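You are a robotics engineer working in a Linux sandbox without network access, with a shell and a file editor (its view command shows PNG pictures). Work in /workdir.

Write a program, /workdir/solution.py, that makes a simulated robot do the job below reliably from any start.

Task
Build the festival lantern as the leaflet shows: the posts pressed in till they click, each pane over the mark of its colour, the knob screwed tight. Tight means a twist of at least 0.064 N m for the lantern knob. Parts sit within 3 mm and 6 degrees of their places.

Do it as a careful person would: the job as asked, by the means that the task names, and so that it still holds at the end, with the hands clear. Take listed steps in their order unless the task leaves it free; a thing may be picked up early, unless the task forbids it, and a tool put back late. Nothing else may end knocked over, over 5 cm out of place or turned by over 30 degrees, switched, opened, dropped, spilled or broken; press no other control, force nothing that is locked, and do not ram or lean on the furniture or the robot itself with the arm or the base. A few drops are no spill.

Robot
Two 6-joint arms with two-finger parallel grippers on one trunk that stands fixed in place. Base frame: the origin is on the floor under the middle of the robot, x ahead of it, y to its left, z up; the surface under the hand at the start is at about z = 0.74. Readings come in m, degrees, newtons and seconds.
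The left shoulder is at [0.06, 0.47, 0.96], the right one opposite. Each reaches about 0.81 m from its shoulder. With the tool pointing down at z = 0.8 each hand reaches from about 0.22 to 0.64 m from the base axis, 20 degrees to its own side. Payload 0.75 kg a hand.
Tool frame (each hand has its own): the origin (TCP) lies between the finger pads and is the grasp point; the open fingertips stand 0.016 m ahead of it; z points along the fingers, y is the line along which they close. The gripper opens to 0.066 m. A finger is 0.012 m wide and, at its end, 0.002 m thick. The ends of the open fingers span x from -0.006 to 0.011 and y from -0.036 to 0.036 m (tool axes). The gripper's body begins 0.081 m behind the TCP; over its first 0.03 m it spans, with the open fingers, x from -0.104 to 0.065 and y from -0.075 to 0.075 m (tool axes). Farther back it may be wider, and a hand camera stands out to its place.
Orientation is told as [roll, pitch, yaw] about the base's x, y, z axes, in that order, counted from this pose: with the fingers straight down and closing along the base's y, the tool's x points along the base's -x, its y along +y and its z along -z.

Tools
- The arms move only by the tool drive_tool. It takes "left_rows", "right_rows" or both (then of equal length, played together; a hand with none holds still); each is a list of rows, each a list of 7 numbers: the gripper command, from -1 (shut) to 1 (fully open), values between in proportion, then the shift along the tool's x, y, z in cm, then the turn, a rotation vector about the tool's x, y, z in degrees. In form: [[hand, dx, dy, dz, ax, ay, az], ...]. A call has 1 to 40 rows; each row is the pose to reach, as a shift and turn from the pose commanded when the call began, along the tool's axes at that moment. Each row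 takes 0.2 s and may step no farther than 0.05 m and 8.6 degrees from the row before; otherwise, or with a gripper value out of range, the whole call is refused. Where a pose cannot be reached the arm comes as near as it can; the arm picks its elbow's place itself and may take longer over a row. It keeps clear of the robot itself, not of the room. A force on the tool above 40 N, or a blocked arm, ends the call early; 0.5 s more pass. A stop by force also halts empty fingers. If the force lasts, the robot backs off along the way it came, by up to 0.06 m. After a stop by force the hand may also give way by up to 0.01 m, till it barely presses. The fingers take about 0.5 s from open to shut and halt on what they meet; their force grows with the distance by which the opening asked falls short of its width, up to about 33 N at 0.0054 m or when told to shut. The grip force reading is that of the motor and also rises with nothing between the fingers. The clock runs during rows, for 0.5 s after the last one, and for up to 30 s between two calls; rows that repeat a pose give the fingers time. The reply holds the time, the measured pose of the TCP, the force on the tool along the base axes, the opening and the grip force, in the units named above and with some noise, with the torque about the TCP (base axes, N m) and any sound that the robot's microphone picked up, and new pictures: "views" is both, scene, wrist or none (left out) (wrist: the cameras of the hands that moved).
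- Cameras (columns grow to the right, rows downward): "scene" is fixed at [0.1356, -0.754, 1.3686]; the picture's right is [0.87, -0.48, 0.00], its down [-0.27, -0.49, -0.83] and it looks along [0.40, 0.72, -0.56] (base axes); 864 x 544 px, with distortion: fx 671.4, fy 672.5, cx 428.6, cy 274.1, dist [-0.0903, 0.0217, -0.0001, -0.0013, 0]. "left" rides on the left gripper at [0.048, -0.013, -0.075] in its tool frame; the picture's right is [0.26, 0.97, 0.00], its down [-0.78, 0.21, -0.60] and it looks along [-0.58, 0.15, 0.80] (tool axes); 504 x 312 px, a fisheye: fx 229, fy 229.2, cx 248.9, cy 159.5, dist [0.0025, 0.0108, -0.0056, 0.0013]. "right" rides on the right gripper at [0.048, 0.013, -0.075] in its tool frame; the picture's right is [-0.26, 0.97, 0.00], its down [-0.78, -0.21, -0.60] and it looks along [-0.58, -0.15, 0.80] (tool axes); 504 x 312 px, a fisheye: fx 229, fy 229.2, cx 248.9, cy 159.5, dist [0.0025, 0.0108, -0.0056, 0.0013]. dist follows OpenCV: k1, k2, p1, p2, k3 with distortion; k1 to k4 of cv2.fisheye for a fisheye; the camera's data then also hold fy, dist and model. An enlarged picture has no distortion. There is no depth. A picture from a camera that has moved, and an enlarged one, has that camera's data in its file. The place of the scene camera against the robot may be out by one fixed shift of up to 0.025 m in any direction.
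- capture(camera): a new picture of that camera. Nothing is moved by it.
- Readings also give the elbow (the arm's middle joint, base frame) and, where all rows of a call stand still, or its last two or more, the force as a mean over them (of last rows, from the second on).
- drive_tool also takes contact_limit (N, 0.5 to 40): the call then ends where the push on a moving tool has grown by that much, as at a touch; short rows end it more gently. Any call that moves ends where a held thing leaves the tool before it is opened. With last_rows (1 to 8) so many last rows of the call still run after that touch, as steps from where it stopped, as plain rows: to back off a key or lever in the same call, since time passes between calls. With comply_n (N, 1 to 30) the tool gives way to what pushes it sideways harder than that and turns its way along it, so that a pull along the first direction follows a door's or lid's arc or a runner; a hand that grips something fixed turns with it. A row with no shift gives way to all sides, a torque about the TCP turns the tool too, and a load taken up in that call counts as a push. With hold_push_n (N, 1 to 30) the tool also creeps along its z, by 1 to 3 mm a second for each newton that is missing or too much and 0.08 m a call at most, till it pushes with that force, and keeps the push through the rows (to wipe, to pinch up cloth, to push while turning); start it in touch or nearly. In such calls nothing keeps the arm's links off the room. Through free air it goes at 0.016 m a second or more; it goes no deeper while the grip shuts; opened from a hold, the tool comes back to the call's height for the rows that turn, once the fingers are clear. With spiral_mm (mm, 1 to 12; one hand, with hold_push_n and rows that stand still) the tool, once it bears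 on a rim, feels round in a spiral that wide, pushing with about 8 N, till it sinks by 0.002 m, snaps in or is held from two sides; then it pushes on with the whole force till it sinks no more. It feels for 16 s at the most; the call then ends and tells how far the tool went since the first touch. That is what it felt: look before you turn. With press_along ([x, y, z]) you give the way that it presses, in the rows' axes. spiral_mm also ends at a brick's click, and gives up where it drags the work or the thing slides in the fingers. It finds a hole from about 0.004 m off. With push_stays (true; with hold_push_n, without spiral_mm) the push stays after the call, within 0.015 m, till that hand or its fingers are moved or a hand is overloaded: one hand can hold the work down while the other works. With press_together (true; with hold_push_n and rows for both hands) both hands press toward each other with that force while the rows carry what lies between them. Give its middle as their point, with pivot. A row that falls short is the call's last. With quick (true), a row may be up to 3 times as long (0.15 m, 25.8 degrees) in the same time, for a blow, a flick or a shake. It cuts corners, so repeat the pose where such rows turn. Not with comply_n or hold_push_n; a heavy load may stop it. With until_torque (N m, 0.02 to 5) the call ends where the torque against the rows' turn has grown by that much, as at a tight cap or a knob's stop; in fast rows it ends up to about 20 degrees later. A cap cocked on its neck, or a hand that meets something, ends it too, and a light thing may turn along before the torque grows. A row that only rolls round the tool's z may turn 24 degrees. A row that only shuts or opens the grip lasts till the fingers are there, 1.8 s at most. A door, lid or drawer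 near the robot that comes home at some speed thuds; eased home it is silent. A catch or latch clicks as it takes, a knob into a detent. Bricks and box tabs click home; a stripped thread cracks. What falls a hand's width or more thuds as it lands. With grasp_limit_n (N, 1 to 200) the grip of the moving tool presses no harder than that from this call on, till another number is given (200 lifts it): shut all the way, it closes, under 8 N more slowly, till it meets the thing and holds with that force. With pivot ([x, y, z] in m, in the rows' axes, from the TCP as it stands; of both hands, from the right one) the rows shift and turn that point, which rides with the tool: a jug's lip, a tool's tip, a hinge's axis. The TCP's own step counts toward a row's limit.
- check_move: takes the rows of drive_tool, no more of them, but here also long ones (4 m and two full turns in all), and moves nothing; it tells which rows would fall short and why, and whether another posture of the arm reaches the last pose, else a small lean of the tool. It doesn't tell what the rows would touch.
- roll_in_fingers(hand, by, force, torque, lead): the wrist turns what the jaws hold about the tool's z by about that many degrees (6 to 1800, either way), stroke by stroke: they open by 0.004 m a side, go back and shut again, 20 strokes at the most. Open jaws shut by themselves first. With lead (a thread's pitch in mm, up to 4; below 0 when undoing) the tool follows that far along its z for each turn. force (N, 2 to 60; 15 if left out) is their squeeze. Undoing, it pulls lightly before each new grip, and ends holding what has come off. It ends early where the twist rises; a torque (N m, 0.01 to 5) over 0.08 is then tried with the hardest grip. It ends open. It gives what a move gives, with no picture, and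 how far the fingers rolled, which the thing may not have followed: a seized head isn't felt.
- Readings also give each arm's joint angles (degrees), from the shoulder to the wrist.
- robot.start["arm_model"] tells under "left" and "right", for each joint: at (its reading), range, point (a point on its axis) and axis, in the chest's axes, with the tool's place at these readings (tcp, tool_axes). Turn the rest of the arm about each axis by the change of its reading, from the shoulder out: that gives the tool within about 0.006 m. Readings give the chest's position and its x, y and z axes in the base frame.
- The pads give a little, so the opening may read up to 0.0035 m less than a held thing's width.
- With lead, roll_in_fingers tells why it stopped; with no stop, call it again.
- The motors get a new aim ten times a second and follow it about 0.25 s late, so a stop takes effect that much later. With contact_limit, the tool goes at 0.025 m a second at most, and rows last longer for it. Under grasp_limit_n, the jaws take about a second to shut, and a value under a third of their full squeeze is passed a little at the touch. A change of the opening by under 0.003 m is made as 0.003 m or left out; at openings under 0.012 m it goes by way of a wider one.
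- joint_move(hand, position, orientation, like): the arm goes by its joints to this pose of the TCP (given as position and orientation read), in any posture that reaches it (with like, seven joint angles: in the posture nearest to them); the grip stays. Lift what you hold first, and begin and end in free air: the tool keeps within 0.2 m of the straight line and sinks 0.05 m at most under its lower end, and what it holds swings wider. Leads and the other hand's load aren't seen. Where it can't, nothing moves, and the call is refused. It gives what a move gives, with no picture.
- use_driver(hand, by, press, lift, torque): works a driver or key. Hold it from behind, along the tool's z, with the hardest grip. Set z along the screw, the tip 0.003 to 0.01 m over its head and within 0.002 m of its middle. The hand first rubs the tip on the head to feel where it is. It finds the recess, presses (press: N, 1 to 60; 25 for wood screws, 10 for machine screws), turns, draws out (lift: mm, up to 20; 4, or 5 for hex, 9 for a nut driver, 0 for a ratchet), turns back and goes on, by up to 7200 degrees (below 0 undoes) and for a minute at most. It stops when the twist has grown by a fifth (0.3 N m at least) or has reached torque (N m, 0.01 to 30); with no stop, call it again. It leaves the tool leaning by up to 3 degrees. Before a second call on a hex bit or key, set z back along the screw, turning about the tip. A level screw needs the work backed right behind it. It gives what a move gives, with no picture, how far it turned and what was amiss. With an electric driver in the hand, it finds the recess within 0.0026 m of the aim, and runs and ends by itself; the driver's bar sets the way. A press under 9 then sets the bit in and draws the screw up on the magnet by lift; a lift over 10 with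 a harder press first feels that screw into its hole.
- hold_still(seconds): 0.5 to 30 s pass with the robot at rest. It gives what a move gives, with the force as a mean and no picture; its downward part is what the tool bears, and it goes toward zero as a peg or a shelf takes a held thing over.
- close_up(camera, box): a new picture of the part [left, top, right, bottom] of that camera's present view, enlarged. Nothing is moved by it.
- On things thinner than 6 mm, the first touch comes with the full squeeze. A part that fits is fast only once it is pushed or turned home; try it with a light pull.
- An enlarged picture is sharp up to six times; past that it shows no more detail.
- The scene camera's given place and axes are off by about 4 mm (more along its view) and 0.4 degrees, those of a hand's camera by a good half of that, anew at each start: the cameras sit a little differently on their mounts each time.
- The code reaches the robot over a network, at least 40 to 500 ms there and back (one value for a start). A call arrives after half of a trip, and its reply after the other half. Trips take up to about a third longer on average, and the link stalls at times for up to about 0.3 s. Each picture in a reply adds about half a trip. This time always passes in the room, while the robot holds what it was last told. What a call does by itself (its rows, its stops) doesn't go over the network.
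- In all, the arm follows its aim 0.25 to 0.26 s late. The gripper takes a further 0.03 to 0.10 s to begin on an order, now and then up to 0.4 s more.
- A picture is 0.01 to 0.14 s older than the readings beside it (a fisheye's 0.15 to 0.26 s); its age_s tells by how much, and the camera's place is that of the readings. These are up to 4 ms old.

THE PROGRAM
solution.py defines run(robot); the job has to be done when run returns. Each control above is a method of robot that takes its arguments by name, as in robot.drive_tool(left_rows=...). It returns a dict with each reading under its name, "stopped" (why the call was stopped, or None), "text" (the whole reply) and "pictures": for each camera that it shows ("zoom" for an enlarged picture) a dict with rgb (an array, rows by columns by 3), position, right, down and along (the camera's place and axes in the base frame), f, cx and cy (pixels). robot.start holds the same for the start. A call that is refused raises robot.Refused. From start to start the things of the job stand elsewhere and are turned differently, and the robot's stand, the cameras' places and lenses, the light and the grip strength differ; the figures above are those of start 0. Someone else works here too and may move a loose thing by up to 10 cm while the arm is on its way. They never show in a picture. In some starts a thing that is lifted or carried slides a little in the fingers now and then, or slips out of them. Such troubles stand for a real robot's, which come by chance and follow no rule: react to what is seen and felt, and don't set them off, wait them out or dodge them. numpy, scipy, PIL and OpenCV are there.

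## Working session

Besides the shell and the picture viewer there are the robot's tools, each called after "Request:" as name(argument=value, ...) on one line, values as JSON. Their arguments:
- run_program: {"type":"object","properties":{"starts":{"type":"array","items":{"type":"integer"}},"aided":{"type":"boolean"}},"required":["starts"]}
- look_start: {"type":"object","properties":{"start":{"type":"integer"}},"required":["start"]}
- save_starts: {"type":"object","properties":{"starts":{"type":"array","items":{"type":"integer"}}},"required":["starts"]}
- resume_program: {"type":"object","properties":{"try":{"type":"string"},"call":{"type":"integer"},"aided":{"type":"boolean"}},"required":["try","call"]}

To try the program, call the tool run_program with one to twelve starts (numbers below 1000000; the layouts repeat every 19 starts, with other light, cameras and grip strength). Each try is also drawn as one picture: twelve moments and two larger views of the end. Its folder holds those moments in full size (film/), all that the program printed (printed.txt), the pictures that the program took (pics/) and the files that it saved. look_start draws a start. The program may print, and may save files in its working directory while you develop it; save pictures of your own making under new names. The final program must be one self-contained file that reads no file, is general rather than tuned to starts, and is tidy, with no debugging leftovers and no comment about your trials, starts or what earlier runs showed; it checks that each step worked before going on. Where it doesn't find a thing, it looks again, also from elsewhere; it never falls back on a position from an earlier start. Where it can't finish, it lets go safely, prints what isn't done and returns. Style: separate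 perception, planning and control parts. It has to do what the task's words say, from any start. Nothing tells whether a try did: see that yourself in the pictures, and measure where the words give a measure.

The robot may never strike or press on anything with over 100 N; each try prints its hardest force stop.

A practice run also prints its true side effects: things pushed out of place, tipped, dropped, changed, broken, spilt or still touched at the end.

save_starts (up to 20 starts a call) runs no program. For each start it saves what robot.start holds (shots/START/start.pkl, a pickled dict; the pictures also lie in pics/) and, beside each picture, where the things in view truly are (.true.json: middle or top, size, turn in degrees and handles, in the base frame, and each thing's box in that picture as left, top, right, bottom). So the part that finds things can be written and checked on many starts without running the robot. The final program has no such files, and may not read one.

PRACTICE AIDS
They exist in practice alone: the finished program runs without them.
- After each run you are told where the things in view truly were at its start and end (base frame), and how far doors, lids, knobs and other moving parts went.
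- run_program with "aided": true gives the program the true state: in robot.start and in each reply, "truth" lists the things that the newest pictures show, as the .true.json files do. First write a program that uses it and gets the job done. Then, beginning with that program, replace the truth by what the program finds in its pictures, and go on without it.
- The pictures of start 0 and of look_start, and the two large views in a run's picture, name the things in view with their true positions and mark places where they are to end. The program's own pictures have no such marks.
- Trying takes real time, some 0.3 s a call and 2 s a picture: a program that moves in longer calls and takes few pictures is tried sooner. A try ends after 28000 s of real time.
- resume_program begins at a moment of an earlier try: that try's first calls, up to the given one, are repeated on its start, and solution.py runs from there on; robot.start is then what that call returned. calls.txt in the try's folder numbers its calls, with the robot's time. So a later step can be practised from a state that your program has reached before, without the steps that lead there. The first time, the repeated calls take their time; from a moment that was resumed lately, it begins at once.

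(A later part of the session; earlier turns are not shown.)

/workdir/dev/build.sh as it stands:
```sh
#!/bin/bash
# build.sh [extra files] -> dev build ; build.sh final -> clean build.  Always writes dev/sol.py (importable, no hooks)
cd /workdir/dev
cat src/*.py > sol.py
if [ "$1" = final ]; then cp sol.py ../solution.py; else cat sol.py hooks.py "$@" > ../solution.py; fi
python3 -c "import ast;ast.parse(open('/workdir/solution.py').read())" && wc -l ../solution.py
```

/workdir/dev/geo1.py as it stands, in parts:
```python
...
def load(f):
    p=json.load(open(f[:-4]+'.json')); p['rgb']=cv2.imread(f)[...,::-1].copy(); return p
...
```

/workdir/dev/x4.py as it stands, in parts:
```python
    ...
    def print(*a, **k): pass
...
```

```bash
cd /workdir && sed -n 1,290p dev/src/h_job.py
```

```text
# ======================================================================================
# The job
# ======================================================================================

MOST_SETBACKS = 5              # in one step
HOVER = 5 * MM
KNOB_TORQUE = 0.11
MOST_TURN = 100 * DEG          # by which the lantern is turned in one haul
PRESS_FORCES = (4, 9, 14, 19, 23, 27, 31)
CLICK_TRAVEL = 1 * MM          # by which a post sinks as it clicks
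SLIDES = np.array([-15, -12, -9, -6, -3, 3, 6]) * MM           # how a part may have slid in the fingers
# By how many millimetres and degrees a held part may be off, at the first look and at the second.
LEEWAYS = [((1.5, 0.7, 2), (1, 2, 2)), ((4, 1, 6), (2, 6, 4))]
PANE_LEEWAYS = [((1.5, 0.4, 2), (0.3, 2, 0.5)), ((4, 0.4, 6), (0.3, 6, 0.5))]
# Where a seat is tried, one time after the other: away from the shoulder and to the side.
MISSES = np.array([(0, 0, 0), (-0.7, 0, 0), (1.3, 0, 0), (-2, 0, 0), (0, 1.5, 0), (0, -1.5, 0)]) * MM


class Job:
    """The steps of the leaflet."""

    def __init__(self, robot):
        self.robot, self.world = robot, World()
        self.arms = {side: Arm(robot, side) for side in ("left", "right")}
        self.look = Lookout(self.arms, self.world)
        self.base, self.tray, self.rack, self.candle, self.ring, self.dome, self.knob = (
            self.world.add(kind, NOWHERE) for kind in ("base", "tray", "rack", "candle", "ring", "dome", "knob"))
        for kind, y, z, yaw in (("post", 0, 0.019, 30 * DEG), ("pane", 0.12, TRAY_FLOOR, 90 * DEG)):
            for k in range(6):
                self.world.add(kind, upright((RACK_PITCH * k, y, z), yaw), self.rack)
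        self.steps = [
            ("looking over the table", self.survey),
            ("drawing the base near", self.fetch_base),
            ("the candle", self.set_candle),
            *[("a post", self.set_post), ("pressing a post in", self.press_post)] * 6,
            *[("a pane", self.set_pane)] * 6,
            ("the ring", self.set_ring),
            ("the dome", self.set_dome),
            ("the knob", self.set_knob),
            ("screwing the knob tight", self.tighten_knob),
            ("clearing the hands", self.clear_hands),
        ]
        self.side, self.place = "right", None          # the arm at work, and where the lantern is to stand
        self.first_bay, self.front = None, None        # the bay that is filled first, and the one that is to face left
        self.part, self.seat = None, None              # the part that is being put in, and where
        self.last_post, self.clicks = None, 0          # the last post, and the clicks that were heard before it

    # ---- getting ready

    def survey(self):
        for arm in self.arms.values():
            arm.anchor()
        right = self.look.call("right")
        self.look.find_base(right, self.base)
        self.look.calibrate(right, self.base)
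        left = self.look.call("left")
        self.look.calibrate(left, self.base)
        self.look.find_rack(left, self.rack)
        self.look.read_colours(left, self.rack)
        loose = [self.tray, self.ring, self.dome, self.candle, self.knob]
        self.look.search(self.look.call("right"), loose)
        for thing in loose:
            thing.slot = thing.pose
        self.look.spot_leaflet(self.world.add("leaflet", NOWHERE))
        self.world.floor = TABLE

    def fetch_base(self):
        """Slides the base to where both arms reach it, with an orange mark toward the left arm."""
        left, right = self.arms["left"].chain, self.arms["right"].chain
        if self.place is None:
            foot = self.base.position - UP * BASE_HEIGHT
            self.place = choose_work_place(free_room(self.look.overview(), foot), foot, left, right)
        orange = [bay for bay, colour in enumerate(MARK_COLOURS) if colour == "orange"]
        self.front = self.first_bay = min(orange, key=lambda bay: abs(self.turn_to_face(bay)))
        self.arrange_lantern(7 * MM, 10 * DEG)
        self.look.placing += 1
        for arm in self.arms.values():
            if self.look.count_sightings(arm) < 4:
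                self.look.calibrate(self.look.call(arm.side), self.base)

    def turn_to_face(self, bay):
        """The turn of the lantern that brings a bay round to the left arm."""
        facing = choose_facing(self.arms["left"].chain, self.place)
        return wrap(facing - yaw_of(self.base.pose) - bearing(bay_pose(bay)[:3, 3]))

    def arrange_lantern(self, most_shift, most_turn):
        """Sees to it that the lantern stands in its place, with its front toward the left arm."""
        for _ in range(6):
            move = (self.place - self.base.position) * [1, 1, 0]
            angle = self.turn_to_face(self.front) if most_turn < np.pi else 0.0
            if norm(move) < most_shift and abs(angle) < most_turn:
                return
            angles = [angle] + [-angle] * int(abs(angle) > 160 * DEG)
            self.haul(move, np.clip(angles, -MOST_TURN, MOST_TURN))

    def haul(self, move, angles):
        """Slides the lantern over the table and turns it by one of the angles, or as much of the way as an arm can."""
        grips, handling = lantern_grips(self.world.on(self.base))
        clearance = Clearance(self.world, handling.opening, ignore=self.world.family(self.base))
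        for share in (1, 0.6, 0.3):
            ways = {angle: haul_poses(self.base.pose, move * share, angle * share) for angle in angles}
            options = [(*choose_haul(arm.chain, clearance, grips, ways[angle]), arm.side, angle)
                       for arm in self.arms.values() if not self.world.on(arm) for angle in angles]
            _, grip, side, angle = min(options, key=lambda option: option[0])
            if grip is not None:
                break
        else:
            raise Trouble("no hand can move the lantern")
        arm = self.call(side)
        self.grasp(arm, self.base, grip, handling.opening, 0.04)
        if arm.grips(handling.width):
            arm.drag([pose @ grip for pose in haul_poses(self.base.pose, move * share, angle * share)[1:]])
            moved = arm.pose @ inv(grip)
            self.base.put(upright((*moved[:2, 3], self.base.position[2]), yaw_of(moved)))
        self.release(arm, handling.opening, 0.04)
        self.find_hauled_lantern(arm, shift(*apply(grip, PAD) * [1, 1, 0]), np.sign(angle))

    def find_hauled_lantern(self, arm, pivot, sense):
        """Measures the lantern after a haul, in which it may have lagged about the place where it was held."""
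        picture, hauled = self.look.close_up(arm, self.base, 16), self.base.pose
        for lag in (2, 9, 16):
            self.base.put(hauled @ pivot @ upright((0, 0, 0), -sense * lag * DEG) @ inv(pivot))
            if self.look.measure(arm, self.base, spread_of((2, 2, 1), (0.3, 0.3, 2), pivot), picture):
                return
        self.base.put(hauled)
        raise Upset("the lantern did not follow the hand")

    # ---- handling a part

    def call(self, side):
        self.side = side
        return self.look.call(side)

    def find_lantern(self, arm, spread=spread_of((2, 2, 0.7), (0.25, 0.25, 1.5))):
        """Measures the lantern from where the hand is. Returns the picture."""
        picture = self.look.close_up(arm, self.base)
        if not self.look.measure(arm, self.base, spread, picture):
            raise Upset("the lantern is not where it was")
        return picture

    def approach(self, arm, thing, grip, opening, rise):
        """Comes down to just over a grip, looking at the thing on the way. Returns the tool's pose at the grip."""
        arm.set_opening(opening)
        self.look.go(arm, arm.chain.joints(short_of(thing, grip, rise)))
        shifts = (2.5, 2.5, 2.5 if thing.holder is None and thing is not self.base else 1.2)
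        spread = loose_spread(thing.kind, shifts, tilt=0.3 if thing is self.base else 3 if thing.toppled else 1.5)
        picture = self.look.close_up(arm, thing)
        if not self.look.measure(arm, thing, spread, picture):
            raise Upset(f"the {thing.kind} is not where it was")
        if thing.colour and thing.holder is self.rack:
            if pane_colour(picture, thing.pose, self.world.scenery([thing])) not in (None, thing.colour):
                raise Upset("the pane has another colour")
        arm.slide(short_of(thing, grip, rise - 8 * MM))
        arm.slide(short_of(thing, grip, 8 * MM), 8 * MM)
        return thing.pose @ grip

    def close_in(self, arm, target):
        arm.settle(PAD, apply(target, PAD), 1 * MM, 4)
        arm.sink(PAD, apply(target, PAD))

    def grasp(self, arm, thing, grip, opening, rise):
        self.close_in(arm, self.approach(arm, thing, grip, opening, rise))
        arm.move_fingers(0)

    def pick_up(self, arm, thing, grip, lift):
        """Shuts the fingers on a part and lifts it."""
        arm.move_fingers(0)
        if not arm.grips(thing.handling.width):
            thing.failed_grips.append(arm.pose[:3, 1])
            self.release(arm, thing.handling.opening, rise_over(thing, grip))
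            raise Upset(f"the fingers missed the {thing.kind}")
        thing.home = thing.pose
        thing.put(thing.pose, arm)
        thing.local = pinched(thing, grip)
        arm.slide(shift(z=lift) @ arm.pose, free=False)

    def release(self, arm, opening, rise):
        arm.relax()
        arm.move_fingers(opening)
        arm.rise(rise)

    def stand_up(self, arm, thing):
        """Takes a toppled part with the hand aslant one way, and lets go of it with the hand aslant the other way."""
        grip, end = choose_righting(arm.chain, self.world, thing)
        if grip is None:
            raise Upset(f"the fingers cannot get at the toppled {thing.kind}")
        arm.slide(self.approach(arm, thing, grip, thing.handling.opening, RIGHTING_LIFT))
        self.pick_up(arm, thing, grip, RIGHTING_LIFT)
        self.look.go(arm, arm.chain.joints(shift(z=RIGHTING_LIFT) @ end))
        arm.slide(shift(z=12 * MM) @ end)
        arm.slide(end, free=False)
        thing.put(thing.pose)
        self.release(arm, thing.handling.opening, RIGHTING_LIFT)
        self.look.search(arm, [thing], [thing.position], toppled=True)

    def take(self, arm, thing, seat):
        handling = thing.handling
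        for _ in range(3):
            if thing.toppled:
                self.stand_up(arm, thing)
        grip = choose_grip(arm.chain, self.world, thing, self.base.pose @ seat)
        if grip is None:
            raise Upset(f"the fingers cannot get at the {thing.kind}")
        inside = norm((thing.position - self.base.position)[:2]) < 0.08
        self.close_in(arm, self.approach(arm, thing, grip, handling.opening, rise_over(thing, grip)))
        self.pick_up(arm, thing, grip, handling.lift)
        if inside:
            self.look.withdraw(arm)

    def measure_held(self, arm, thing):
        """Finds out how a part lies in the fingers."""
        if not arm.grips(thing.handling.width):
            raise Upset(f"the {thing.kind} has left the fingers")
        pad = inv(thing.local) @ shift(*PAD)
        picture = self.look.close_up(arm, thing, 14)
        for shifts, turns in PANE_LEEWAYS if thing.kind == "pane" else LEEWAYS:
            if self.look.measure(arm, thing, spread_of(shifts, turns, pad), picture, SLIDES):
                return
        raise Upset(f"the {thing.kind} is not in the fingers")

    def line_up(self, arm, thing, seat):
        """Brings a held part right over its seat. Returns the seat, turned as the part is."""
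        handling = thing.handling
        clearance = Clearance(self.world, handling.opening, ignore=[thing])
        self.measure_held(arm, thing)
        pose = choose_seat(arm.chain, clearance, handling, self.base.pose @ seat, thing.local)[1]
        if pose is None:
            raise Trouble(f"the seat of the {thing.kind} is out of reach")
        seat = inv(self.base.pose) @ pose

        def tool(height):
            return shift(z=handling.depth + height) @ self.base.pose @ seat @ inv(thing.local)

        self.look.go(arm, arm.chain.joints(tool(handling.watch)))
        picture = self.find_lantern(arm)
        if thing is self.knob:
            self.look.measure(arm, self.dome, spread_of((1.2, 1.2, 0.2), (0.2, 0.2, 0.05)), picture)
            seat[:2, 3] = self.dome.local[:2, 3]
        self.measure_held(arm, thing)
        arm.slide(tool(handling.watch - 4 * MM))
        arm.slide(tool(HOVER + 5 * MM * (thing.kind == "pane")), 3 * MM)
        return seat

    def enter(self, arm, thing, seat):
        """Leads a part's foot into the mouth of its seat. Tells whether it went in."""
        handling = thing.handling
        tip = apply(thing.local, handling.foot)
        mouth = apply(self.base.pose @ seat, handling.foot) + UP * handling.depth
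        arm.settle(tip, mouth - UP * (0.3 if thing.kind == "post" else 1) * MM)
        for depth in (5, 8) if thing.kind == "post" else (3,):
            arm.sink(tip, mouth - UP * depth * MM)
            if self.height(thing, seat) < handling.depth + (-2 if thing.kind == "post" else 5) * MM:
                return True
        return False

    def height(self, thing, seat):
        foot = thing.handling.foot
        return apply(thing.pose, foot)[2] - apply(self.base.pose @ seat, foot)[2]

    def is_down(self, arm, thing, seat, most):
        """Tells whether a held part is at most so high over its seat. One that seems higher may only have slid."""
        if self.height(thing, seat) > most:
            self.measure_held(arm, thing)
        return self.height(thing, seat) <= most

    def lower(self, arm, thing, seat):
        """Lowers a part all the way into its seat. Tells whether it got there."""
        handling = thing.handling
        tip, target = apply(thing.local, handling.foot), self.base.pose @ seat @ inv(thing.local)
        if not self.enter(arm, thing, seat):
            return False
        if thing.kind == "pane":
            arm.dip(shift(z=handling.depth - 15 * MM) @ target, tip, free=False)
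            if self.height(thing, seat) > handling.depth - 7 * MM or arm.thrust > 9:
                return False
            arm.slide(shift(z=3 * MM) @ target, 4 * MM, free=False)
            return self.is_down(arm, thing, seat, 12 * MM) and self.in_grooves(arm, thing, seat)
        arm.dip(shift(z=-1 * MM) @ target, tip, free=False)
        if thing.kind == "post" and not self.is_down(arm, thing, seat, 8 * MM):
            return False
        arm.press(tip, 10 if thing.kind == "post" else 3)
        return self.is_down(arm, thing, seat, 3 * MM)

    def in_grooves(self, arm, pane, seat):
        """Tells whether a pane that is still held stands between the middles of its two posts."""
        if not self.look.measure(arm, self.base, spread_of((3, 3, 1), (0.3, 0.3, 2))):
            return False
        corners = apply(inv(self.base.pose @ seat) @ pane.pose, [(-0.025, 0, 0.1), (0.025, 0, 0.1)])
        return np.abs(corners[:, 1]).max() < 4 * MM
```

```bash
cd /workdir && sed -n 290,557p dev/src/h_job.py
```

```text
    def sits_right(self, arm, thing, seat, picture=None):
        """Tells whether a part is seen in its seat. If it is, it counts as part of the lantern from now on."""
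        before = thing.pose, thing.holder
        thing.put(self.base.pose @ seat, self.base)
        picture = picture or self.look.close_up(arm, thing)
        seen = self.look.measure(arm, thing, loose_spread(thing.kind, (1, 1, 2), 1.5, 1), picture)
        seen = seen and (thing is not self.knob or looks_golden(picture, KNOB, thing.pose))
        miss = gap(self.base.pose @ seat, thing.pose)
        right = seen and norm(miss[:2]) < 3 * MM and abs(miss[2]) < 4 * MM and norm(miss[3:5]) < 4 * DEG
        thing.put(*((self.base.pose @ seat, self.base) if right else before))
        return right

    def check_seated(self, arm, thing, seat):
        if not self.sits_right(arm, thing, seat, self.find_lantern(arm)):
            raise Upset(f"the {thing.kind} does not sit right")

    def put_in(self, arm, thing):
        """Puts a held part in its seat and lets go of it."""
        handling = thing.handling
        for miss in MISSES:
            self.seat = seat = self.line_up(arm, thing, self.seat)
            aside = turn(UP * (bearing(self.base.position - arm.chain.shoulder) - yaw_of(self.base.pose))) @ miss
            if self.lower(arm, thing, shift(*aside) @ seat):
                break
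            arm.rise(handling.depth + handling.watch - self.height(thing, seat), free=False)
        else:
            raise Trouble(f"the {thing.kind} does not go in")
        rise = rise_over(thing, inv(thing.local)) + 0.01
        thing.put(self.base.pose @ seat, self.base)
        self.release(arm, handling.opening, rise)
        self.check_seated(arm, thing, seat)

    def mount(self, side, thing, seat):
        """Takes a part and puts it in its seat, which is given in the base's frame. Goes on where a setback left it."""
        if thing is not self.part:
            self.part, self.seat = thing, seat
        if thing.holder is not self.base:
            shoulder = self.arms[side].chain.shoulder
            farther = norm(self.base.position - shoulder) > norm(self.place + UP * BASE_HEIGHT - shoulder) + 0.015
            self.arrange_lantern(12 * MM if farther else np.inf, 16 * DEG if thing.kind == "pane" else np.inf)
            arm = self.call(side)
            if thing.holder is not arm:
                self.take(arm, thing, self.seat)
            self.put_in(arm, thing)
        self.part = None

    # ---- the parts

    def set_candle(self):
        self.mount("right", self.candle, shift(z=-RECESS))

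    def set_post(self):
        """Puts the next post in the empty socket that is farthest from the left arm."""
        if self.part is None:
            self.last_post, self.clicks = self.world.on(self.rack, "post")[0], self.count_clicks()
        taken = [post.local[:3, 3] for post in self.world.on(self.base, "post") if post is not self.last_post]
        empty = [seat for seat in map(socket_pose, range(6)) if all(norm(seat[:3, 3] - at) > 0.02 for at in taken)]
        shoulder = self.arms["left"].chain.shoulder
        self.mount("left", self.last_post, max(empty, key=lambda seat: norm((self.base.pose @ seat)[:3, 3] - shoulder)))

    def count_clicks(self):
        return sum(arm.clicks for arm in self.arms.values())

    def has_clicked(self):
        return self.count_clicks() > self.clicks

    def press_post(self):
        """Presses the last post till it clicks, with the fingertips round its pin and on its shoulder."""
        post, opening = self.last_post, 13 * MM
        seat, clearance = post.local, Clearance(self.world, opening, ignore=[post])
        home = self.has_clicked()
        for _ in range(3):
            if home:
                return
            options = [(*choose_touch(arm.chain, clearance, post, PIN_GRIPS), arm.side) for arm in self.arms.values()]
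            _, grip, side = min(options, key=lambda option: option[0] + (option[2] != self.side))
            if grip is None:
                raise Trouble("the post is out of reach")
            arm = self.call(side)
            self.grasp(arm, post, grip, opening, rise_over(post, grip))
            home = arm.grips(8 * MM) and self.press_home(arm, post, seat)
            self.release(arm, 30 * MM, rise_over(post, grip) + 0.01)
            self.check_seated(arm, post, seat)
        if not home:
            raise Trouble("the post does not click")

    def twist_of(self, arm, post, seat):
        """Measures how far a post is turned in its socket. It counts as straight if it does not show."""
        picture, fits = self.look.close_up(arm, post), [Fit(self.base.pose @ seat, 0.7)]
        for local in (seat @ upright((0, 0, 0), angle * DEG) for angle in (-5, 0, 5)):
            post.local = local
            fits.append(self.look.fit(picture, post, loose_spread("post", 1.5, 2.5)))
        post.put(max(fits, key=lambda fit: fit.share).pose, self.base)
        return wrap(yaw_of(post.local) - yaw_of(seat))

    def press_home(self, arm, post, seat):
        """Presses ever harder till the post clicks. Its peg has play, so any twist is undone before the next push.

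        Tells whether the click was heard or, after the hardest push, the post is seen to have sunk home.
        """
        start, forces = arm.eased_aim(), list(PRESS_FORCES)
        for _ in range(2 * len(PRESS_FORCES)):
            arm.bear_down(FINGERTIP, forces[0], start)
            if self.has_clicked():
                break
            twisted = self.twist_of(arm, post, seat)
            if abs(twisted) > 1.2 * DEG:
                start[ROLL] += twisted * arm.chain.roll_sense
            if abs(twisted) < 2.5 * DEG:
                forces.pop(0)
            if not forces:
                break
        arm.relax()
        return self.has_clicked() or (not forces and seat[2, 3] - post.local[2, 3] > CLICK_TRAVEL / 2)

    def set_pane(self):
        """Fills the three bays that face the left arm; then the lantern is turned half round for the other three."""
        count = sum(pane is not self.part for pane in self.world.on(self.base, "pane"))
        front = self.first_bay + 3 * (count // 3)
        bay = (front + (0, 1, -1)[count % 3]) % 6
        if count == 3 and self.part is None:
            self.front = front
            self.arrange_lantern(12 * MM, 12 * DEG)
        fitting = (pane for pane in self.world.on(self.rack, "pane") if pane.colour == MARK_COLOURS[bay])
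        self.mount("left", self.part or next(fitting), bay_pose(bay))

    def set_ring(self):
        self.mount("right", self.ring, shift(z=POST_BODY))

    def set_dome(self):
        self.mount("right", self.dome, shift(z=POST_BODY + RING_HEIGHT - SPIGOT))

    def set_knob(self):
        self.mount("right", self.knob, self.dome.local @ shift(z=THREAD_TOP))

    def knob_gap(self, arm):
        """Measures how far the knob still stands over the dome's neck."""
        self.find_lantern(arm)
        self.knob.local[:2, 3] = self.dome.local[:2, 3]
        picture = arm.close_up(apply(self.knob.pose, KNOB.corners), 25)
        if not self.look.measure(arm, self.knob, spread_of((1, 1, 1.5), (0.3, 0.3, 0.05)), picture):
            raise Upset("the knob is not on the dome")
        return self.knob.local[2, 3] - self.dome.local[2, 3] - NECK_TOP

    def tighten_knob(self):
        """Screws the knob on stroke by stroke. Bearing down keeps the dome from turning with it."""
        handling = self.knob.handling
        options = [(*choose_screwing(arm.chain, self.knob), arm.side) for arm in self.arms.values()]
        _, grip, side = min(options, key=lambda option: option[0] + (option[2] != self.side))
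        if grip is None:
            raise Trouble("the knob is out of reach")
        arm = self.call(side)
        self.grasp(arm, self.knob, grip, handling.opening, rise_over(self.knob, grip))
        stops, force, least = 0, 9.0, np.inf
        for _ in range(16):
            if not arm.grips(handling.width):
                raise Upset("the fingers missed the knob")
            stroke = arm.wind_up if stops else arm.screw
            stops = stops + 1 if stroke(force, KNOB_TORQUE) else 0
            arm.move_fingers(handling.opening)
            arm.roll(-ROLL_END, 22 * DEG)
            space = self.knob_gap(arm)
            if stops > 1 and space < 2.8 * MM:
                return self.release(arm, handling.opening, rise_over(self.knob, grip))
            if not stops and space > least - 0.2 * MM:
                force = min(force + 1.5, 14)
            least = min(least, space)
            middle = (self.knob.pose @ grip)[:3, 3]
            arm.settle(np.zeros(3), middle, 1.2 * MM, 3)
            if abs(arm.pose[2, 3] - middle[2]) > 1.5 * MM:
                arm.sink(np.zeros(3), middle)
            arm.move_fingers(0)
        raise Trouble("the knob does not come tight")

    def clear_hands(self):
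        for arm in self.arms.values():
            self.look.park(arm)

    # ---- setbacks

    def take_stock(self):
        """Lifts the hand that was at work, and finds the lantern and the part again."""
        arm, part = self.arms[self.side], self.part
        last = None if part is None else part.pose
        held = part is not None and part.holder in self.arms.values() and part.holder.grips(part.handling.width)
        if part is not None and not held and part.holder is not self.base:
            part.put(NOWHERE)
        if not self.world.on(arm) and arm.grip < -0.99:
            arm.move_fingers(min(arm.opening + 0.02, FULL_OPENING))
        self.look.withdraw(arm, 0.03)
        if self.place is None:
            return
        self.look.view(arm, self.base.position, 0.3, 0, 10)
        if not self.look.measure(arm, self.base, spread_of((3, 3, 1), (0.3, 0.3, 3))):
            self.look.search(arm, [self.base], [self.base.position])
        if part is not None and not held:
            self.find_part(arm, part, last)

    def find_part(self, arm, part, last):
        """Looks for the part in its seat, and then where it came from."""
        if part.home is not None:
            middle = apply(self.base.pose @ self.seat, part.shape.corners.mean(0))
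            votes = [self.sits_right(arm, part, self.seat) for _ in self.look.circle(arm, middle, 0.2)]
            if sum(votes) > len(votes) / 2:
                return
            part.put(NOWHERE)
        if part.kind in LOOSE_KINDS:
            self.look.search(arm, [self.tray], [self.tray.position])
            self.look.search(arm, [part], [last[:3, 3]], toppled=part.kind in RESTING_TILTS)
        else:
            self.look.find_in_rack(self.call("left"), self.rack, part)

    def work(self):
        """Takes the steps in their order. After a setback it takes stock and tries the step again."""
        setbacks = 0
        while self.steps:
            try:
                if setbacks:
                    self.take_stock()
                self.steps[0][1]()
            except Upset:
                setbacks += 1
                if setbacks > MOST_SETBACKS:
                    raise
            else:
                self.steps.pop(0)
                setbacks = 0

    def set_down(self, arm, thing):
        """Lowers a held part to where it came from or, failing that, onto what is under it."""
        target = thing.home @ inv(thing.local)
        try:
            self.look.withdraw(arm)
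            self.look.go(arm, arm.chain.joints(shift(z=thing.handling.lift) @ target))
        except Upset:
            clearance = self.look.clearance(arm)
            target = next(pose for pose in (shift(z=-drop * MM) @ arm.pose for drop in itertools.count(0, 2))
                          if clearance(pose) < 2 * MM)
        height = max(arm.pose[2, 3] - target[2, 3], 0)
        for left in np.linspace(height, 0, int(height / (8 * MM)) + 2)[1:]:
            arm.slide(shift(z=left) @ target, 3 * MM, free=False)
            if arm.pose[2, 3] - target[2, 3] > left + 3 * MM:
                return

    def give_up(self):
        """Sets down what is held, opens the hands and takes them out of the way."""
        for arm in sorted(self.arms.values(), key=lambda arm: arm.side != self.side):
            for thing in self.world.on(arm):
                with contextlib.suppress(Trouble, self.robot.Refused):
                    self.set_down(arm, thing)
                thing.put(thing.pose)
            with contextlib.suppress(Trouble, self.robot.Refused):
                arm.move_fingers(min(arm.opening + 0.02, FULL_OPENING))
                self.look.withdraw(arm, 0.03)
                self.look.park(arm)


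def run(robot):
    job = Job(robot)
    try:
        job.work()
    except Exception as trouble:
        print(f"Stopped at {job.steps[0][0]}: {trouble}.")
        print("Not done:", ", ".join(name for name, _ in job.steps))
        job.give_up()
    else:
        print("The lantern is built and its knob is tight.")
```

```bash
cd /workdir && cat dev/src/f_arm.py
```

```text
# ======================================================================================
# Control
# ======================================================================================

STIFFNESS = np.array([250.0, 320.0, 180.0, 60.0, 135.0, 60.0])     # N m for each radian
PLAY = np.array([0.12, 0.7, 0.4, 0.25, 0.3, 0.2]) * DEG            # how far friction lets a joint trail
WAIST, SHOULDER, ELBOW, WRIST, ROLL = 0, 1, 2, 4, 5
ROLL_END = 165 * DEG
ROLL_FRICTION = 0.04                                               # N m


class Arm:
    """Drives one arm in joint space, making up for the sag and the friction of its joints."""

    def __init__(self, robot, side):
        self.robot, self.side = robot, side
        self.chain = Chain(robot.start, side)
        self.lens = Lens(robot.start["pictures"][side])
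        sag = np.array([0.0, 1.1, 0.45, 0.0, 0.0, 0.0]) * DEG
        self.lag = np.array([sag - PLAY, sag + PLAY])     # angle less command, when turning up and down
        self.wrist_lag = -0.15 * DEG                      # the same after the wrist has taken a run-up
        self.grip, self.clicks = 1.0, 0
        self.absorb(robot.start)
        self.cast_off()

    def absorb(self, reply):
        """Takes over the readings of a reply."""
        def reading(name):
            return np.array(reply[f"{self.side}_{name}"], float)

        rotation = Rotation.from_euler("xyz", reading("orientation"), degrees=True).as_matrix() @ FINGERS_DOWN
        self.measured = frame(rotation, reading("position"))
        self.q = self.chain.sharpen(reading("joint angles")[JOINTS] * DEG, self.measured, 0.03 * DEG)
        self.opening, self.thrust = float(reading("gripper_width")), reading("force")[2]
        self.torque = -reading("ft_torque") @ rotation[:, 2]      # against a roll about the tool's z
        self.clicks += any(sound in str(reply.get("heard")) for sound in ("snap", "click"))
        self.reply = reply

    @property
    def pose(self):
        return self.chain.pose(self.q)

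    def anchor(self):
        """Makes a short joint move, after which the commanded pose is known exactly."""
        like = self.reply[f"{self.side}_joint angles"]
        for step in [(0, 0, 0.015), (0, 0, 0), (0.02, 0, 0), (0, 0, -0.01), (0.02, 0, -0.01)]:
            target = shift(*step) @ self.measured
            angles = Rotation.from_matrix(target[:3, :3] @ FINGERS_DOWN).as_euler("xyz", degrees=True)
            try:
                self.absorb(self.robot.joint_move(hand=self.side, position=target[:3, 3].tolist(),
                                                  orientation=angles.tolist(), like=like))
            except self.robot.Refused:
                continue
            aim = self.chain.read_joints(target, self.q)
            if aim is not None:
                self.aim, self.anchored = aim, True
                return
        self.cast_off()

    def cast_off(self):
        """Guesses the commands, at the start and after a stop."""
        self.aim, self.anchored = self.q - self.lag.mean(0), False

    def play(self, rows, aim, **options):
        """Sends rows that end at these commanded joint angles. Returns why the arm was stopped, or None."""
        rows = [[self.grip, *map(float, row)] for row in rows]
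        reply = self.robot.drive_tool(**{f"{self.side}_rows": rows}, **options)
        self.absorb(reply)
        self.aim = aim
        stopped = reply["stopped"] or next((text for name, text in reply.items() if "out of reach" in name), None)
        if stopped:
            self.cast_off()
        return stopped

    def drive(self, aims):
        """Goes through commanded joint angles, one row for each or more."""
        steps, last = [], self.aim
        for aim in aims:
            move = gap(self.chain.read_pose(last), self.chain.read_pose(aim))
            count = int(np.ceil(max(norm(move[:3]) / 0.045, norm(move[3:]) / (7.8 * DEG), 1)))
            steps += [last + (aim - last) * (i + 1) / count for i in range(count)]
            last = aim
        while steps:
            origin = inv(self.chain.read_pose(self.aim))
            moves = (untwist(origin @ self.chain.read_pose(aim)) for aim in steps[:40])
            rows = [np.r_[move[:3] * 100, move[3:] / DEG]
                    for move in itertools.takewhile(lambda move: norm(move[3:]) < 165 * DEG, moves)]
            stopped = self.play(rows, steps[len(rows) - 1])
            if stopped:
                raise Upset(stopped)
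            steps = steps[len(rows):]

    @property
    def rolled(self):
        """The commanded angle of the last joint, counted about the tool's z."""
        return self.chain.roll_sense * self.aim[ROLL]

    def roll(self, angle, step, **options):
        """Turns the last joint alone to such an angle. Returns why the arm was stopped, or None."""
        turns = np.linspace(0, angle - self.rolled, int(abs(angle - self.rolled) / step) + 2)[1:]
        rows = [(0, 0, 0, 0, 0, part / DEG) for part in turns]
        return self.play(rows, np.r_[self.aim[:ROLL], self.chain.roll_sense * angle], **options)

    def travel(self, path):
        """Goes briskly along a path of joint angles, to within a few millimetres."""
        self.drive([q - self.lag.mean(0) for q in path])

    def creep(self, path, free=True):
        """Goes slowly along a path, each command leading its joint by the lag that was last seen.

        free tells that nothing is touched on the way, so that the lag can be learnt from it.
        """
        aims, aim, turned, sense = [], self.aim, self.q, np.zeros(6)
        for q in path:
            moving = np.abs(q - turned) > 0.03 * DEG
            sense, turned = np.where(moving, np.sign(q - turned), sense), np.where(moving, q, turned)
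            aim = np.select([sense > 0, sense < 0], q - self.lag, aim)
            aims.append(aim)
        self.drive(aims + aims[-1:])
        if free and self.anchored:
            miss = np.clip(self.q - path[-1], -0.5 * DEG, 0.5 * DEG)
            self.lag += miss * np.array([sense > 0, sense < 0]) * np.where(miss * sense < 0, 0.8, 0.5)

    def slide(self, target, step=5 * MM, **options):
        """Creeps straight to a pose."""
        path = self.chain.line(self.q, target, step)
        if path is None:
            raise Upset(f"the {self.side} hand cannot reach on")
        self.creep(path, **options)

    def rise(self, height, step=8 * MM, **options):
        """Goes straight up or, where that is out of reach, up and back toward the shoulder."""
        inward = unit((self.chain.shoulder - self.pose[:3, 3]) * [1, 1, 0])
        targets = [frame(position=(UP + inward * back) * height) @ self.pose for back in (0, 0.15, 0.3, 0.5, 0.8)]
        self.slide(next((one for one in targets if self.chain.line(self.q, one, step)), targets[0]), step, **options)

    def drag(self, poses):
        """Draws a load through these poses as far as they can be reached, and makes up for what the arm trails."""
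        path = [self.q]
        for pose in poses:
            q = self.chain.joints(pose, path[-1])
            if q is None:
                break
            path.append(q)
        self.creep(path, free=False)
        self.drive([self.aim + (path[-1] - self.q) * share for share in (0.3, 0.6, 0.9, 0.9)])

    def eased_aim(self):
        """Commands at which the joints rest in the middle of their play."""
        return self.aim + np.clip(self.q - self.lag.mean(0) - self.aim, -PLAY, PLAY)

    def steps_to(self, tip, goal):
        """The turns of waist, shoulder and wrist that bring the tip, a point of the tool, to a goal."""
        joints, q = [WAIST, SHOULDER, WRIST], self.q.copy()
        for _ in range(2):
            point = apply(self.chain.pose(q), tip)
            q[joints] += np.linalg.solve(self.chain.jacobian(q, point)[:3, joints], goal - point)
        return q - self.q

    def settle(self, tip, goal, tolerance=0.6 * MM, tries=10):
        """Sets waist and wrist so that the shoulder alone would take the tip to the goal. Returns the miss.

        The other joints rest, since they move in jerks. The wrist does so too, unless it takes a run-up.
        """
        aim = self.eased_aim()
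        for attempt in range(tries + 1):
            steps = self.steps_to(tip, goal)
            misses = np.abs(steps) * norm(self.chain.jacobian(self.q, apply(self.pose, tip))[:2], axis=0)
            miss = np.hypot(misses[WAIST], misses[WRIST])
            if miss < tolerance * (1 + 0.08 * attempt) or attempt == tries:
                return miss
            wanted, aims = self.q + steps, []
            waist, wrist = misses[[WAIST, WRIST]] > 0.6 * tolerance
            sense = int(steps[WAIST] < 0)
            if waist:
                aim[WAIST] = wanted[WAIST] - self.lag[sense, WAIST]
            if wrist:
                aim[WRIST] = wanted[WRIST] - self.wrist_lag
                aims = [aim - 0.9 * DEG * (np.arange(6) == WRIST)] * 2
            self.drive(aims + [aim.copy()])
            error = np.clip(self.q - wanted, -0.3 * DEG, 0.3 * DEG)
            self.lag[sense, WAIST] += 0.45 * error[WAIST] * waist
            self.wrist_lag += 0.35 * error[WRIST] * wrist

    def sink(self, tip, goal):
        """Takes the tip to the goal's height by the shoulder alone."""
        step = self.steps_to(tip, goal)[SHOULDER]
        aim = self.eased_aim()
        first, last = aim[SHOULDER], self.q[SHOULDER] + step - self.lag[int(step < 0), SHOULDER]
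        self.drive([np.where(np.arange(6) == SHOULDER, angle, aim) for angle in [*np.linspace(first, last, 6), last]])

    def dip(self, target, tip, step=2 * MM, **options):
        """Creeps a short way to a pose with the elbow at rest, since the elbow moves in jerks."""
        start, path = apply(self.pose, tip), [self.q]
        way = apply(target, tip) - start
        count = int(norm(way) / step) + 1
        for left in np.arange(count - 1, -1, -1) / count:
            path.append(self.chain.nudge(path[-1], shift(z=-way[2] * left) @ target, tip, [ELBOW]))
        self.creep(path[1:], **options)

    def bear_down(self, tip, force, start):
        """Adds to the commands at the start what makes the tip push straight down with a force."""
        aim = start - self.chain.jacobian(self.q, apply(self.pose, tip))[2] * force / STIFFNESS
        self.drive([self.aim + (aim - self.aim) * share for share in (0.25, 0.5, 0.75, 1, 1)])

    def press(self, tip, force):
        self.bear_down(tip, force, self.eased_aim())
        self.relax()

    def screw(self, force, torque):
        """Bears down and rolls on as far as the wrist can. Tells whether the twist reached the torque."""
        self.bear_down(np.zeros(3), force, self.eased_aim())
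        stopped = self.roll(ROLL_END, 15 * DEG, until_torque=torque)
        if stopped and "torque" not in stopped:
            raise Upset(stopped)
        self.relax()
        return bool(stopped)

    def wind_up(self, force, torque):
        """Like screw, but bit by bit and by the readings. The twist stays on, so that nothing is turned back."""
        self.bear_down(np.zeros(3), force, self.eased_aim())
        for _ in range(20):
            self.drive([self.aim + self.chain.roll_sense * 1.5 * DEG * (np.arange(6) == ROLL)])
            reached = self.torque > torque + ROLL_FRICTION
            if reached:
                break
        self.relax(ROLL)
        return reached

    def relax(self, count=6):
        """Takes the strain off the first joints."""
        aim = np.where(np.arange(6) < count, self.q - self.lag.mean(0), self.aim)
        self.drive([(self.aim + aim) / 2, aim])

    def set_opening(self, opening):
        self.grip = float(np.clip(2 * opening / FULL_OPENING - 1, -1, 1))

    def move_fingers(self, opening):
        self.set_opening(opening)
        self.drive([self.aim] * 2)

    def grips(self, width):
        """Whether the fingers are shut on something of about this width."""
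        return self.grip < -0.99 and max(width - 3.5 * MM, 0.25 * width) < self.opening < width + 1.3 * MM

    def fingers(self, pose=None, opening=None):
        """The two fingers as shapes with their poses."""
        pose = self.pose if pose is None else pose
        half = (self.opening if opening is None else opening) / 2
        return [(FINGERS[0], pose @ shift(y=half)), (FINGERS[1], pose @ shift(y=-half))]

    def as_picture(self, data):
        self.q = self.chain.sharpen(self.q, camera_pose(data) @ inv(self.chain.given_mount), 0.005 * DEG)
        picture = Picture(data, self.pose @ self.chain.mount, self.fingers())
        picture.chain, picture.q = self.chain, self.q
        return picture

    def capture(self):
        return self.as_picture(self.robot.capture(camera=self.side)["pictures"][self.side])

    def close_up(self, points, border=4):
        """An enlarged picture of the part of the view in which these points lie."""
        pixels = self.lens.project(apply(inv(self.pose @ self.chain.mount), points))
        low = np.clip(pixels.min(0) - border, 0, self.lens.size - 30)
        high = np.clip(pixels.max(0) + border, low + 30, self.lens.size)
        reply = self.robot.close_up(camera=self.side, box=[int(v) for v in (*low, *high)])
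        return self.as_picture(reply["pictures"]["zoom"])
```

```bash
cd /workdir && ls shots/0/pics; python3 -c "
import json
d=json.load(open('shots/0/pics/000_scene.true.json'))
print(type(d)); 
for t in (d if isinstance(d,list) else d.get('things',d))[:4]: print(t)
"; cat dev/hooks.py; ls runs | tail -20; cat dev/resume.sh; df -h . | tail -1
```

```text
000_left.json
000_left.png
000_left.true.json
000_right.json
000_right.png
000_right.true.json
000_scene.json
000_scene.png
000_scene.true.json
<class 'dict'>
{'name': 'lantern base', 'centre': [0.466, 0.046, 0.751], 'size': [0.176, 0.152, 0.022], 'yaw': -140.0, 'tilt': 0, 'foot_top_z': [0.74, 0.762], 'box': [317, 258, 428, 327]}
{'name': 'electric candle', 'centre': [0.555, -0.152, 0.773], 'size': [0.038, 0.038, 0.058], 'yaw': -90.0, 'tilt': 0, 'foot_top_z': [0.744, 0.802], 'box': [475, 314, 503, 356]}
{'name': 'pink lantern pane', 'centre': [0.514, 0.369, 0.796], 'size': [0.051, 0.003, 0.104], 'yaw': -92.0, 'tilt': 0, 'foot_top_z': [0.744, 0.848], 'box': [318, 152, 333, 210]}
{'name': 'orange lantern pane', 'centre': [0.376, 0.373, 0.796], 'size': [0.051, 0.003, 0.104], 'yaw': -92.0, 'tilt': 0, 'foot_top_z': [0.744, 0.848], 'box': [248, 166, 264, 225]}


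# ---------------------------------------------------------------- development hooks
import pickle, time, traceback, sys, types, io, base64, zlib
np.set_printoptions(suppress=True, precision=1, linewidth=200)
LOG = []; PICS = []; MOVES = []; NOTES = []; FITS = []; CKPT = {}; TRACE = []; DEPTH = [0]; CALL0 = [0]; EVENTS = []
def ncall(): return CALL0[0] + len(LOG) - 1
def tr(*a):
    TRACE.append('%4d %5.0f ' % (ncall(), ROBOT.t) + ' ' * DEPTH[0] + ' '.join(str(x) for x in a))
def mmdeg(g): return np.r_[g[:3] * 1e3, g[3:] / DEG]
def _strip(r):
    r = dict(r); r['pictures'] = {c: {k: v for k, v in p.items() if k != 'rgb'} for c, p in r.get('pictures', {}).items()}; return r
class Rec:
    def __init__(s, robot):
        s.r = robot; s.start = robot.start; s.Refused = robot.Refused; s.real = {}; s.t = robot.start.get('t', 0); s.truth = robot.start.get('truth')
        LOG.append(('start', {}, _strip(robot.start)))
    def __getattr__(s, name):
        f = getattr(s.r, name)
        def g(**k):
            t0 = time.time()
            try: r = f(**k)
            except s.Refused as e:
                tr('REFUSED', name, e); raise
            s.real[name] = s.real.get(name, 0) + time.time() - t0
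            LOG.append((name, k, _strip(r))); s.t = r.get('t', s.t); s.truth = r.get('truth', s.truth)
            odd = {a: b for a, b in r.items() if not a.startswith(('left_', 'right_', 'chest', 'text', 'truth', 'pictures', 'arm_model', 'mean force')) and a != 't' and 'allow a turn' not in a and b is not None and name not in ('capture', 'close_up')}
            if odd: tr('!', name, str(odd.get('stopped') or '')[:200], str({a: b for a, b in odd.items() if 'stopped' not in a})[:200])
            return r
        return g
_as_picture = Arm.as_picture
def _as_picture2(self, data):
    p = _as_picture(self, data); p.index = len(PICS); p.call = ncall(); p.tool = self.pose
    PICS.append(dict(side=self.side, pose=p.pose, tool=p.tool, q=p.q, opening=self.opening, call=ncall(), f=data['f'], cx=data['cx'], cy=data['cy'], position=np.array(data['position'])))
    return p
Arm.as_picture = _as_picture2
_creep = Arm.creep
def _creep2(self, path, *a, **k):
    q0 = self.q.copy(); lag = self.lag.copy(); aim0 = self.aim.copy(); r = _creep(self, path, *a, **k)
    MOVES.append(dict(side=self.side, q0=q0, aim0=aim0, path=np.array(path), q=self.q.copy(), aim=self.aim.copy(), lag=lag, stopped=r, call=ncall(), k=k, a=a))
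    tr('creep', len(path), 'miss', mmdeg(gap(self.chain.pose(path[-1]), self.pose)), 'F', np.array(self.reply[self.side + '_force']), 'op %.1f' % (self.opening * 1e3))
    return r
Arm.creep = _creep2
_fit_pose, _fit_slid, INNER = fit_pose, fit_slid, [0]
def fit_slid(picture, shape, expected, covariance, others, slides):
    INNER[0] = 1; f = _fit_slid(picture, shape, expected, covariance, others, slides); INNER[0] = 0
    return _note_fit(f, [picture], shape, expected, covariance, others)
def fit_pose(picture, shape, expected, covariance, others=(), keep=3):
    f = _fit_pose(picture, shape, expected, covariance, others, keep)
    return f if INNER[0] else _note_fit(f, [picture], shape, expected, covariance, others)
def _note_fit(f, pictures, shape, expected, covariance, others):
    names = {id(v): k for k, v in SHAPES.items()}
    members = [(names.get(id(s)), T) for s, T in getattr(shape, 'members', [(shape, np.eye(4))])]
    FITS.append(dict(index=[p.index for p in pictures], call=pictures[0].call, members=members, expected=expected, cov=covariance, others=[(names.get(id(s)), T) for s, T in others], pose=f.pose, share=f.share, count=f.count))
    tr('fit#%d' % (len(FITS) - 1), members[0][0], 'pic', pictures[0].call, 'share %.2f n %.0f' % (f.share, f.count), mmdeg(gap(expected, f.pose)), 'at', f.pose[:3, 3] * 1e3)
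    return f
def _show(x):
    if isinstance(x, Thing): return x.kind
    if isinstance(x, Arm): return x.side
    if isinstance(x, (str, bool, np.bool_)): return str(x)
    if isinstance(x, float): return '%.4f' % x
    return ''
def _wrap(cls, name, after=None):
    f = getattr(cls, name, None)
    if f is None: return
    def g(self, *a, **k):
        if after is None: tr('>', name, *[s for s in map(_show, a) if s])
        DEPTH[0] += 1; n = len(LOG)
        try: r = f(self, *a, **k)
        except Trouble as e:
            if not getattr(e, 'told', 0): e.told = 1; tr('RAISE', type(e).__name__, e); EVENTS.append('%d:%s' % (ncall(), e))
            raise
        finally: DEPTH[0] -= 1
        if after: tr(name, after(self, r, len(LOG) - n, *a))
        elif _show(r): tr('<', name, _show(r))
        return r
    g.__name__ = name; setattr(cls, name, g)
for _n in [n for n, v in vars(Job).items() if callable(v) and not n.startswith('_') and n not in ('height', 'emptiest', 'work', 'find_lantern', 'measure_held', 'release', 'call', 'count_clicks', 'has_clicked', 'turn_to_face', 'arrange_lantern')]: _wrap(Job, _n)
for _n in ('search', 'calibrate', 'read_colours', 'park', 'recognise'): _wrap(Lookout, _n)
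_wrap(Arm, 'settle', lambda s, r, n, *a: 'miss %.2f calls %d wl %.2f q %s' % (r * 1e3, n, s.wrist_lag / DEG, (s.q / DEG).round()))
_wrap(Arm, 'sink', lambda s, r, n, tip, goal: '%s F %s' % ((apply(s.pose, tip) - goal) * 1e3, np.array(s.reply[s.side + '_force'])))
_wrap(Arm, 'press', lambda s, r, n, *a: 'clicks %s calls %d' % (s.clicks, n))
_wrap(Arm, 'bear_down', lambda s, r, n, *a: '%.0f at %s F %s op %.1f' % (a[1], s.pose[:3, 3] * 1e3, np.array(s.reply[s.side + '_force']), s.opening * 1e3))
_wrap(Arm, 'move_fingers', lambda s, r, n, *a: 'op %.1f f %.0f' % (s.opening * 1e3, s.reply[s.side + '_grasp_force']))
_wrap(Arm, 'screw', lambda s, r, n, *a: '%s force %.1f q %.0f z %.1f' % (r, a[0], s.q[5] / DEG, s.pose[2, 3] * 1e3))
_wrap(Job, 'height', lambda s, r, n, *a: '%.1f' % (r * 1e3))
_wrap(Lookout, 'go', lambda s, r, n, arm, q: '%s %s' % (arm.pose[:3, 3] * 1e3, (q / DEG).round()))
class _P(pickle.Pickler):
    def persistent_id(self, o):
        if isinstance(o, Rec): return 'robot'
        if isinstance(o, Shape): return 'shape ' + next(k for k, v in SHAPES.items() if v is o)
        if isinstance(o, Picture): return 'none'
        if isinstance(o, type) and o.__module__ == Job.__module__: return 'class ' + o.__name__
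class _U(pickle.Unpickler):
    def persistent_load(self, s):
        w = s.split(); return ROBOT if s == 'robot' else None if s == 'none' else SHAPES[w[1]] if w[0] == 'shape' else globals()[w[1]]
def checkpoint(job, name):
    for a in job.arms.values(): a.reply = _strip(a.reply)
    b = io.BytesIO(); _P(b).dump(job); CKPT[ncall()] = b.getvalue(); tr('CKPT', name)
class _Steps(list):
    def pop(self, i):
        r = list.pop(self, i); JOB.steps = list(self); checkpoint(JOB, r[0]); JOB.steps = self; return r
_init = Job.__init__
def _init2(self, robot):
    globals()['JOB'] = self
    if 'RESUME' in globals() and robot.start['t'] > 1:
        one = min(RESUME, key=lambda r: abs(r[2] - robot.start['t']))
        CALL0[0] = one[0]; old = _U(io.BytesIO(zlib.decompress(base64.b64decode(one[1])))).load(); self.__dict__.update(old.__dict__)
        self.look.table_pictures = []; self.steps = [(a, getattr(self, getattr(b, '__name__', b))) for a, b in self.steps]
    else: _init(self, robot)
    if 'prepare' in globals(): prepare(self)
    self.steps = _Steps(self.steps)
Job.__init__ = _init2
_work = Job.work
def _work2(self):
    try: _work(self)
    except Exception: tr(traceback.format_exc()); raise
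Job.work = _work2
_run = run
def run(robot):
    robot = Rec(robot); t0 = time.time(); globals()['ROBOT'] = robot
    try:
        (globals().get('experiment') or _run)(robot)
    except Exception:
        print(traceback.format_exc()[-130:]); tr(traceback.format_exc())
    finally:
        if 'JOB' in globals(): NOTES.append(('cal', {s: (a.chain.offsets, a.chain.mount) for s, a in JOB.arms.items()})); print('left to do', len(JOB.steps), EVENTS[:8])
        pickle.dump(dict(log=LOG, pics=PICS, moves=MOVES, notes=NOTES, fits=FITS, ckpt=CKPT), open('log.pkl', 'wb')); open('trace.txt', 'w').write('\n'.join(TRACE) + '\n')
        print('real %.0f s' % (time.time() - t0), 'pics', len(PICS), 'cpu %.0f' % time.process_time())

_wrap(Arm, 'wind_up', lambda s, r, n, *a: '%s force %.1f calls %d q %.0f z %.1f' % (r, a[0], n, s.q[5] / DEG, s.pose[2, 3] * 1e3))
043_start218
043_start221
044_start198
044_start205
044_start208
044_start209
044_start214
044_start221
045_start222
045_start223
045_start224
045_start225
045_start226
045_start227
045_start228
045_start229
045_start230
045_start231
045_start232
045_start233
#!/bin/bash
# resume.sh RUN:CALL,RUN:CALL [extra files] : dev build that resumes from checkpoints
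cd /workdir/dev; python3 - "$1" <<'P'
import pickle,sys,zlib,base64
out=[]
for a in sys.argv[1].split(','):
    run,c=a.split(':'); c=int(c); d=pickle.load(open('/workdir/runs/%s/log.pkl'%run,'rb'))
    t=[float(l.split()[1]) for l in open('/workdir/runs/%s/trace.txt'%run) if 'CKPT' in l and int(l.split()[0])==c][0]
    out.append((c,base64.b64encode(zlib.compress(d['ckpt'][c])),t))
open('/workdir/tmp/resume.py','w').write('\nRESUME = %r\n'%out)
P
shift; ./build.sh /workdir/tmp/resume.py "$@"
/dev/vda        252G  7.6G   74G  10% /
```

```bash
cd /workdir && grep -n -i "dome\|SPIGOT\|RING_HEIGHT" dev/src/b_shapes.py dev/src/e_world.py dev/src/g_look.py | head -40
```

```text
dev/src/b_shapes.py:13:RING_HEIGHT = 11 * MM
dev/src/b_shapes.py:14:RECESS, SPIGOT, NECK_TOP, THREAD_TOP = 7 * MM, 6 * MM, 53 * MM, 60 * MM
dev/src/b_shapes.py:154:    pieces = [apply(upright((0, 0, 0), 60 * DEG * k), [(x, side * y, z) for x, y in piece for z in (0, RING_HEIGHT)])
dev/src/b_shapes.py:156:    lines = [along_path(polygon(80 * MM, RING_HEIGHT, 6), 3 * MM, trim=2 * MM), round_edge(41.7 * MM, RING_HEIGHT)]
dev/src/b_shapes.py:157:    lines += [round_edge(6.3 * MM, RING_HEIGHT, socket_pose(k)[:3, 3]) for k in range(6)]
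dev/src/b_shapes.py:161:def make_domes():
dev/src/b_shapes.py:162:    """The dome as it stands, and as it lies with its underside showing. The frame lies in the middle of that."""
dev/src/b_shapes.py:165:    spigot = [(38, 0), (40, 2), (40, 6)]
dev/src/b_shapes.py:166:    solids = [lathe(np.array(profile) * MM) for profile in (spigot, shell, neck, stud)]
dev/src/b_shapes.py:201:DOME, LYING_DOME = make_domes()
dev/src/b_shapes.py:221:          "post": POST, "pane": PANE, "held pane": HELD_PANE, "ring": RING, "dome": DOME, "lying dome": LYING_DOME,
dev/src/b_shapes.py:223:ROUND_KINDS = ("candle", "dome", "knob")
dev/src/b_shapes.py:227:MIDDLES = {"candle": 21 * MM, "knob": 8 * MM, "dome": 15 * MM}
dev/src/b_shapes.py:228:WAISTS = {**MIDDLES, "dome": 47 * MM}
dev/src/b_shapes.py:229:RESTING_TILTS = {"candle": (20, 70, 90, 110), "knob": (30, 60, 90, 110, 129, 148, 166), "dome": (13, 132)}
dev/src/b_shapes.py:291:    "dome": Pattern([("red", 12, band(0, 42), 0.6), ("red", 30, band(0, 30), 0.4), ("red", 12, band(54, 66), -1)]),
dev/src/b_shapes.py:292:    "lying dome": Pattern([("red", 38, band(0, 18), 0.5), ("red", 38, band(0, 36), 0.5),
dev/src/b_shapes.py:307:    "ring": ("wood", band(52, 78, 6), (11,), 5), "dome": ("red", band(0, 36), (15,), 7),
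dev/src/e_world.py:30:        return "lying dome" if self.kind == "dome" and self.toppled else self.kind
dev/src/e_world.py:198:    "dome": Handling(grips_at((0, 0, 48), ROUND, (0, 12, 24, 34)), 23, 48, ROUND, 6, 25, 25),
dev/src/e_world.py:209:    panes, posts, candles, rings, domes = ([part.local for part in parts if part.kind == kind]
dev/src/e_world.py:210:                                           for kind in ("pane", "post", "candle", "ring", "dome"))
dev/src/e_world.py:211:    for kind, tops in (("dome", domes), ("ring", rings)):
dev/src/g_look.py:10:         "ring": (8 * MM, 0.4, 0.5), "dome": (0, 0.5, 0.5), "knob": (0, 0.45, 0.5), "post": (PEG, 0.5, 0.5),
dev/src/g_look.py:11:         "pane": (0, 0.5, 0.76), "held pane": (0, 0.5, 0.71), "lying dome": (0, 0.8, 0.43)}
dev/src/g_look.py:133:        guise = "lying dome" if thing.kind == "dome" else thing.kind
```

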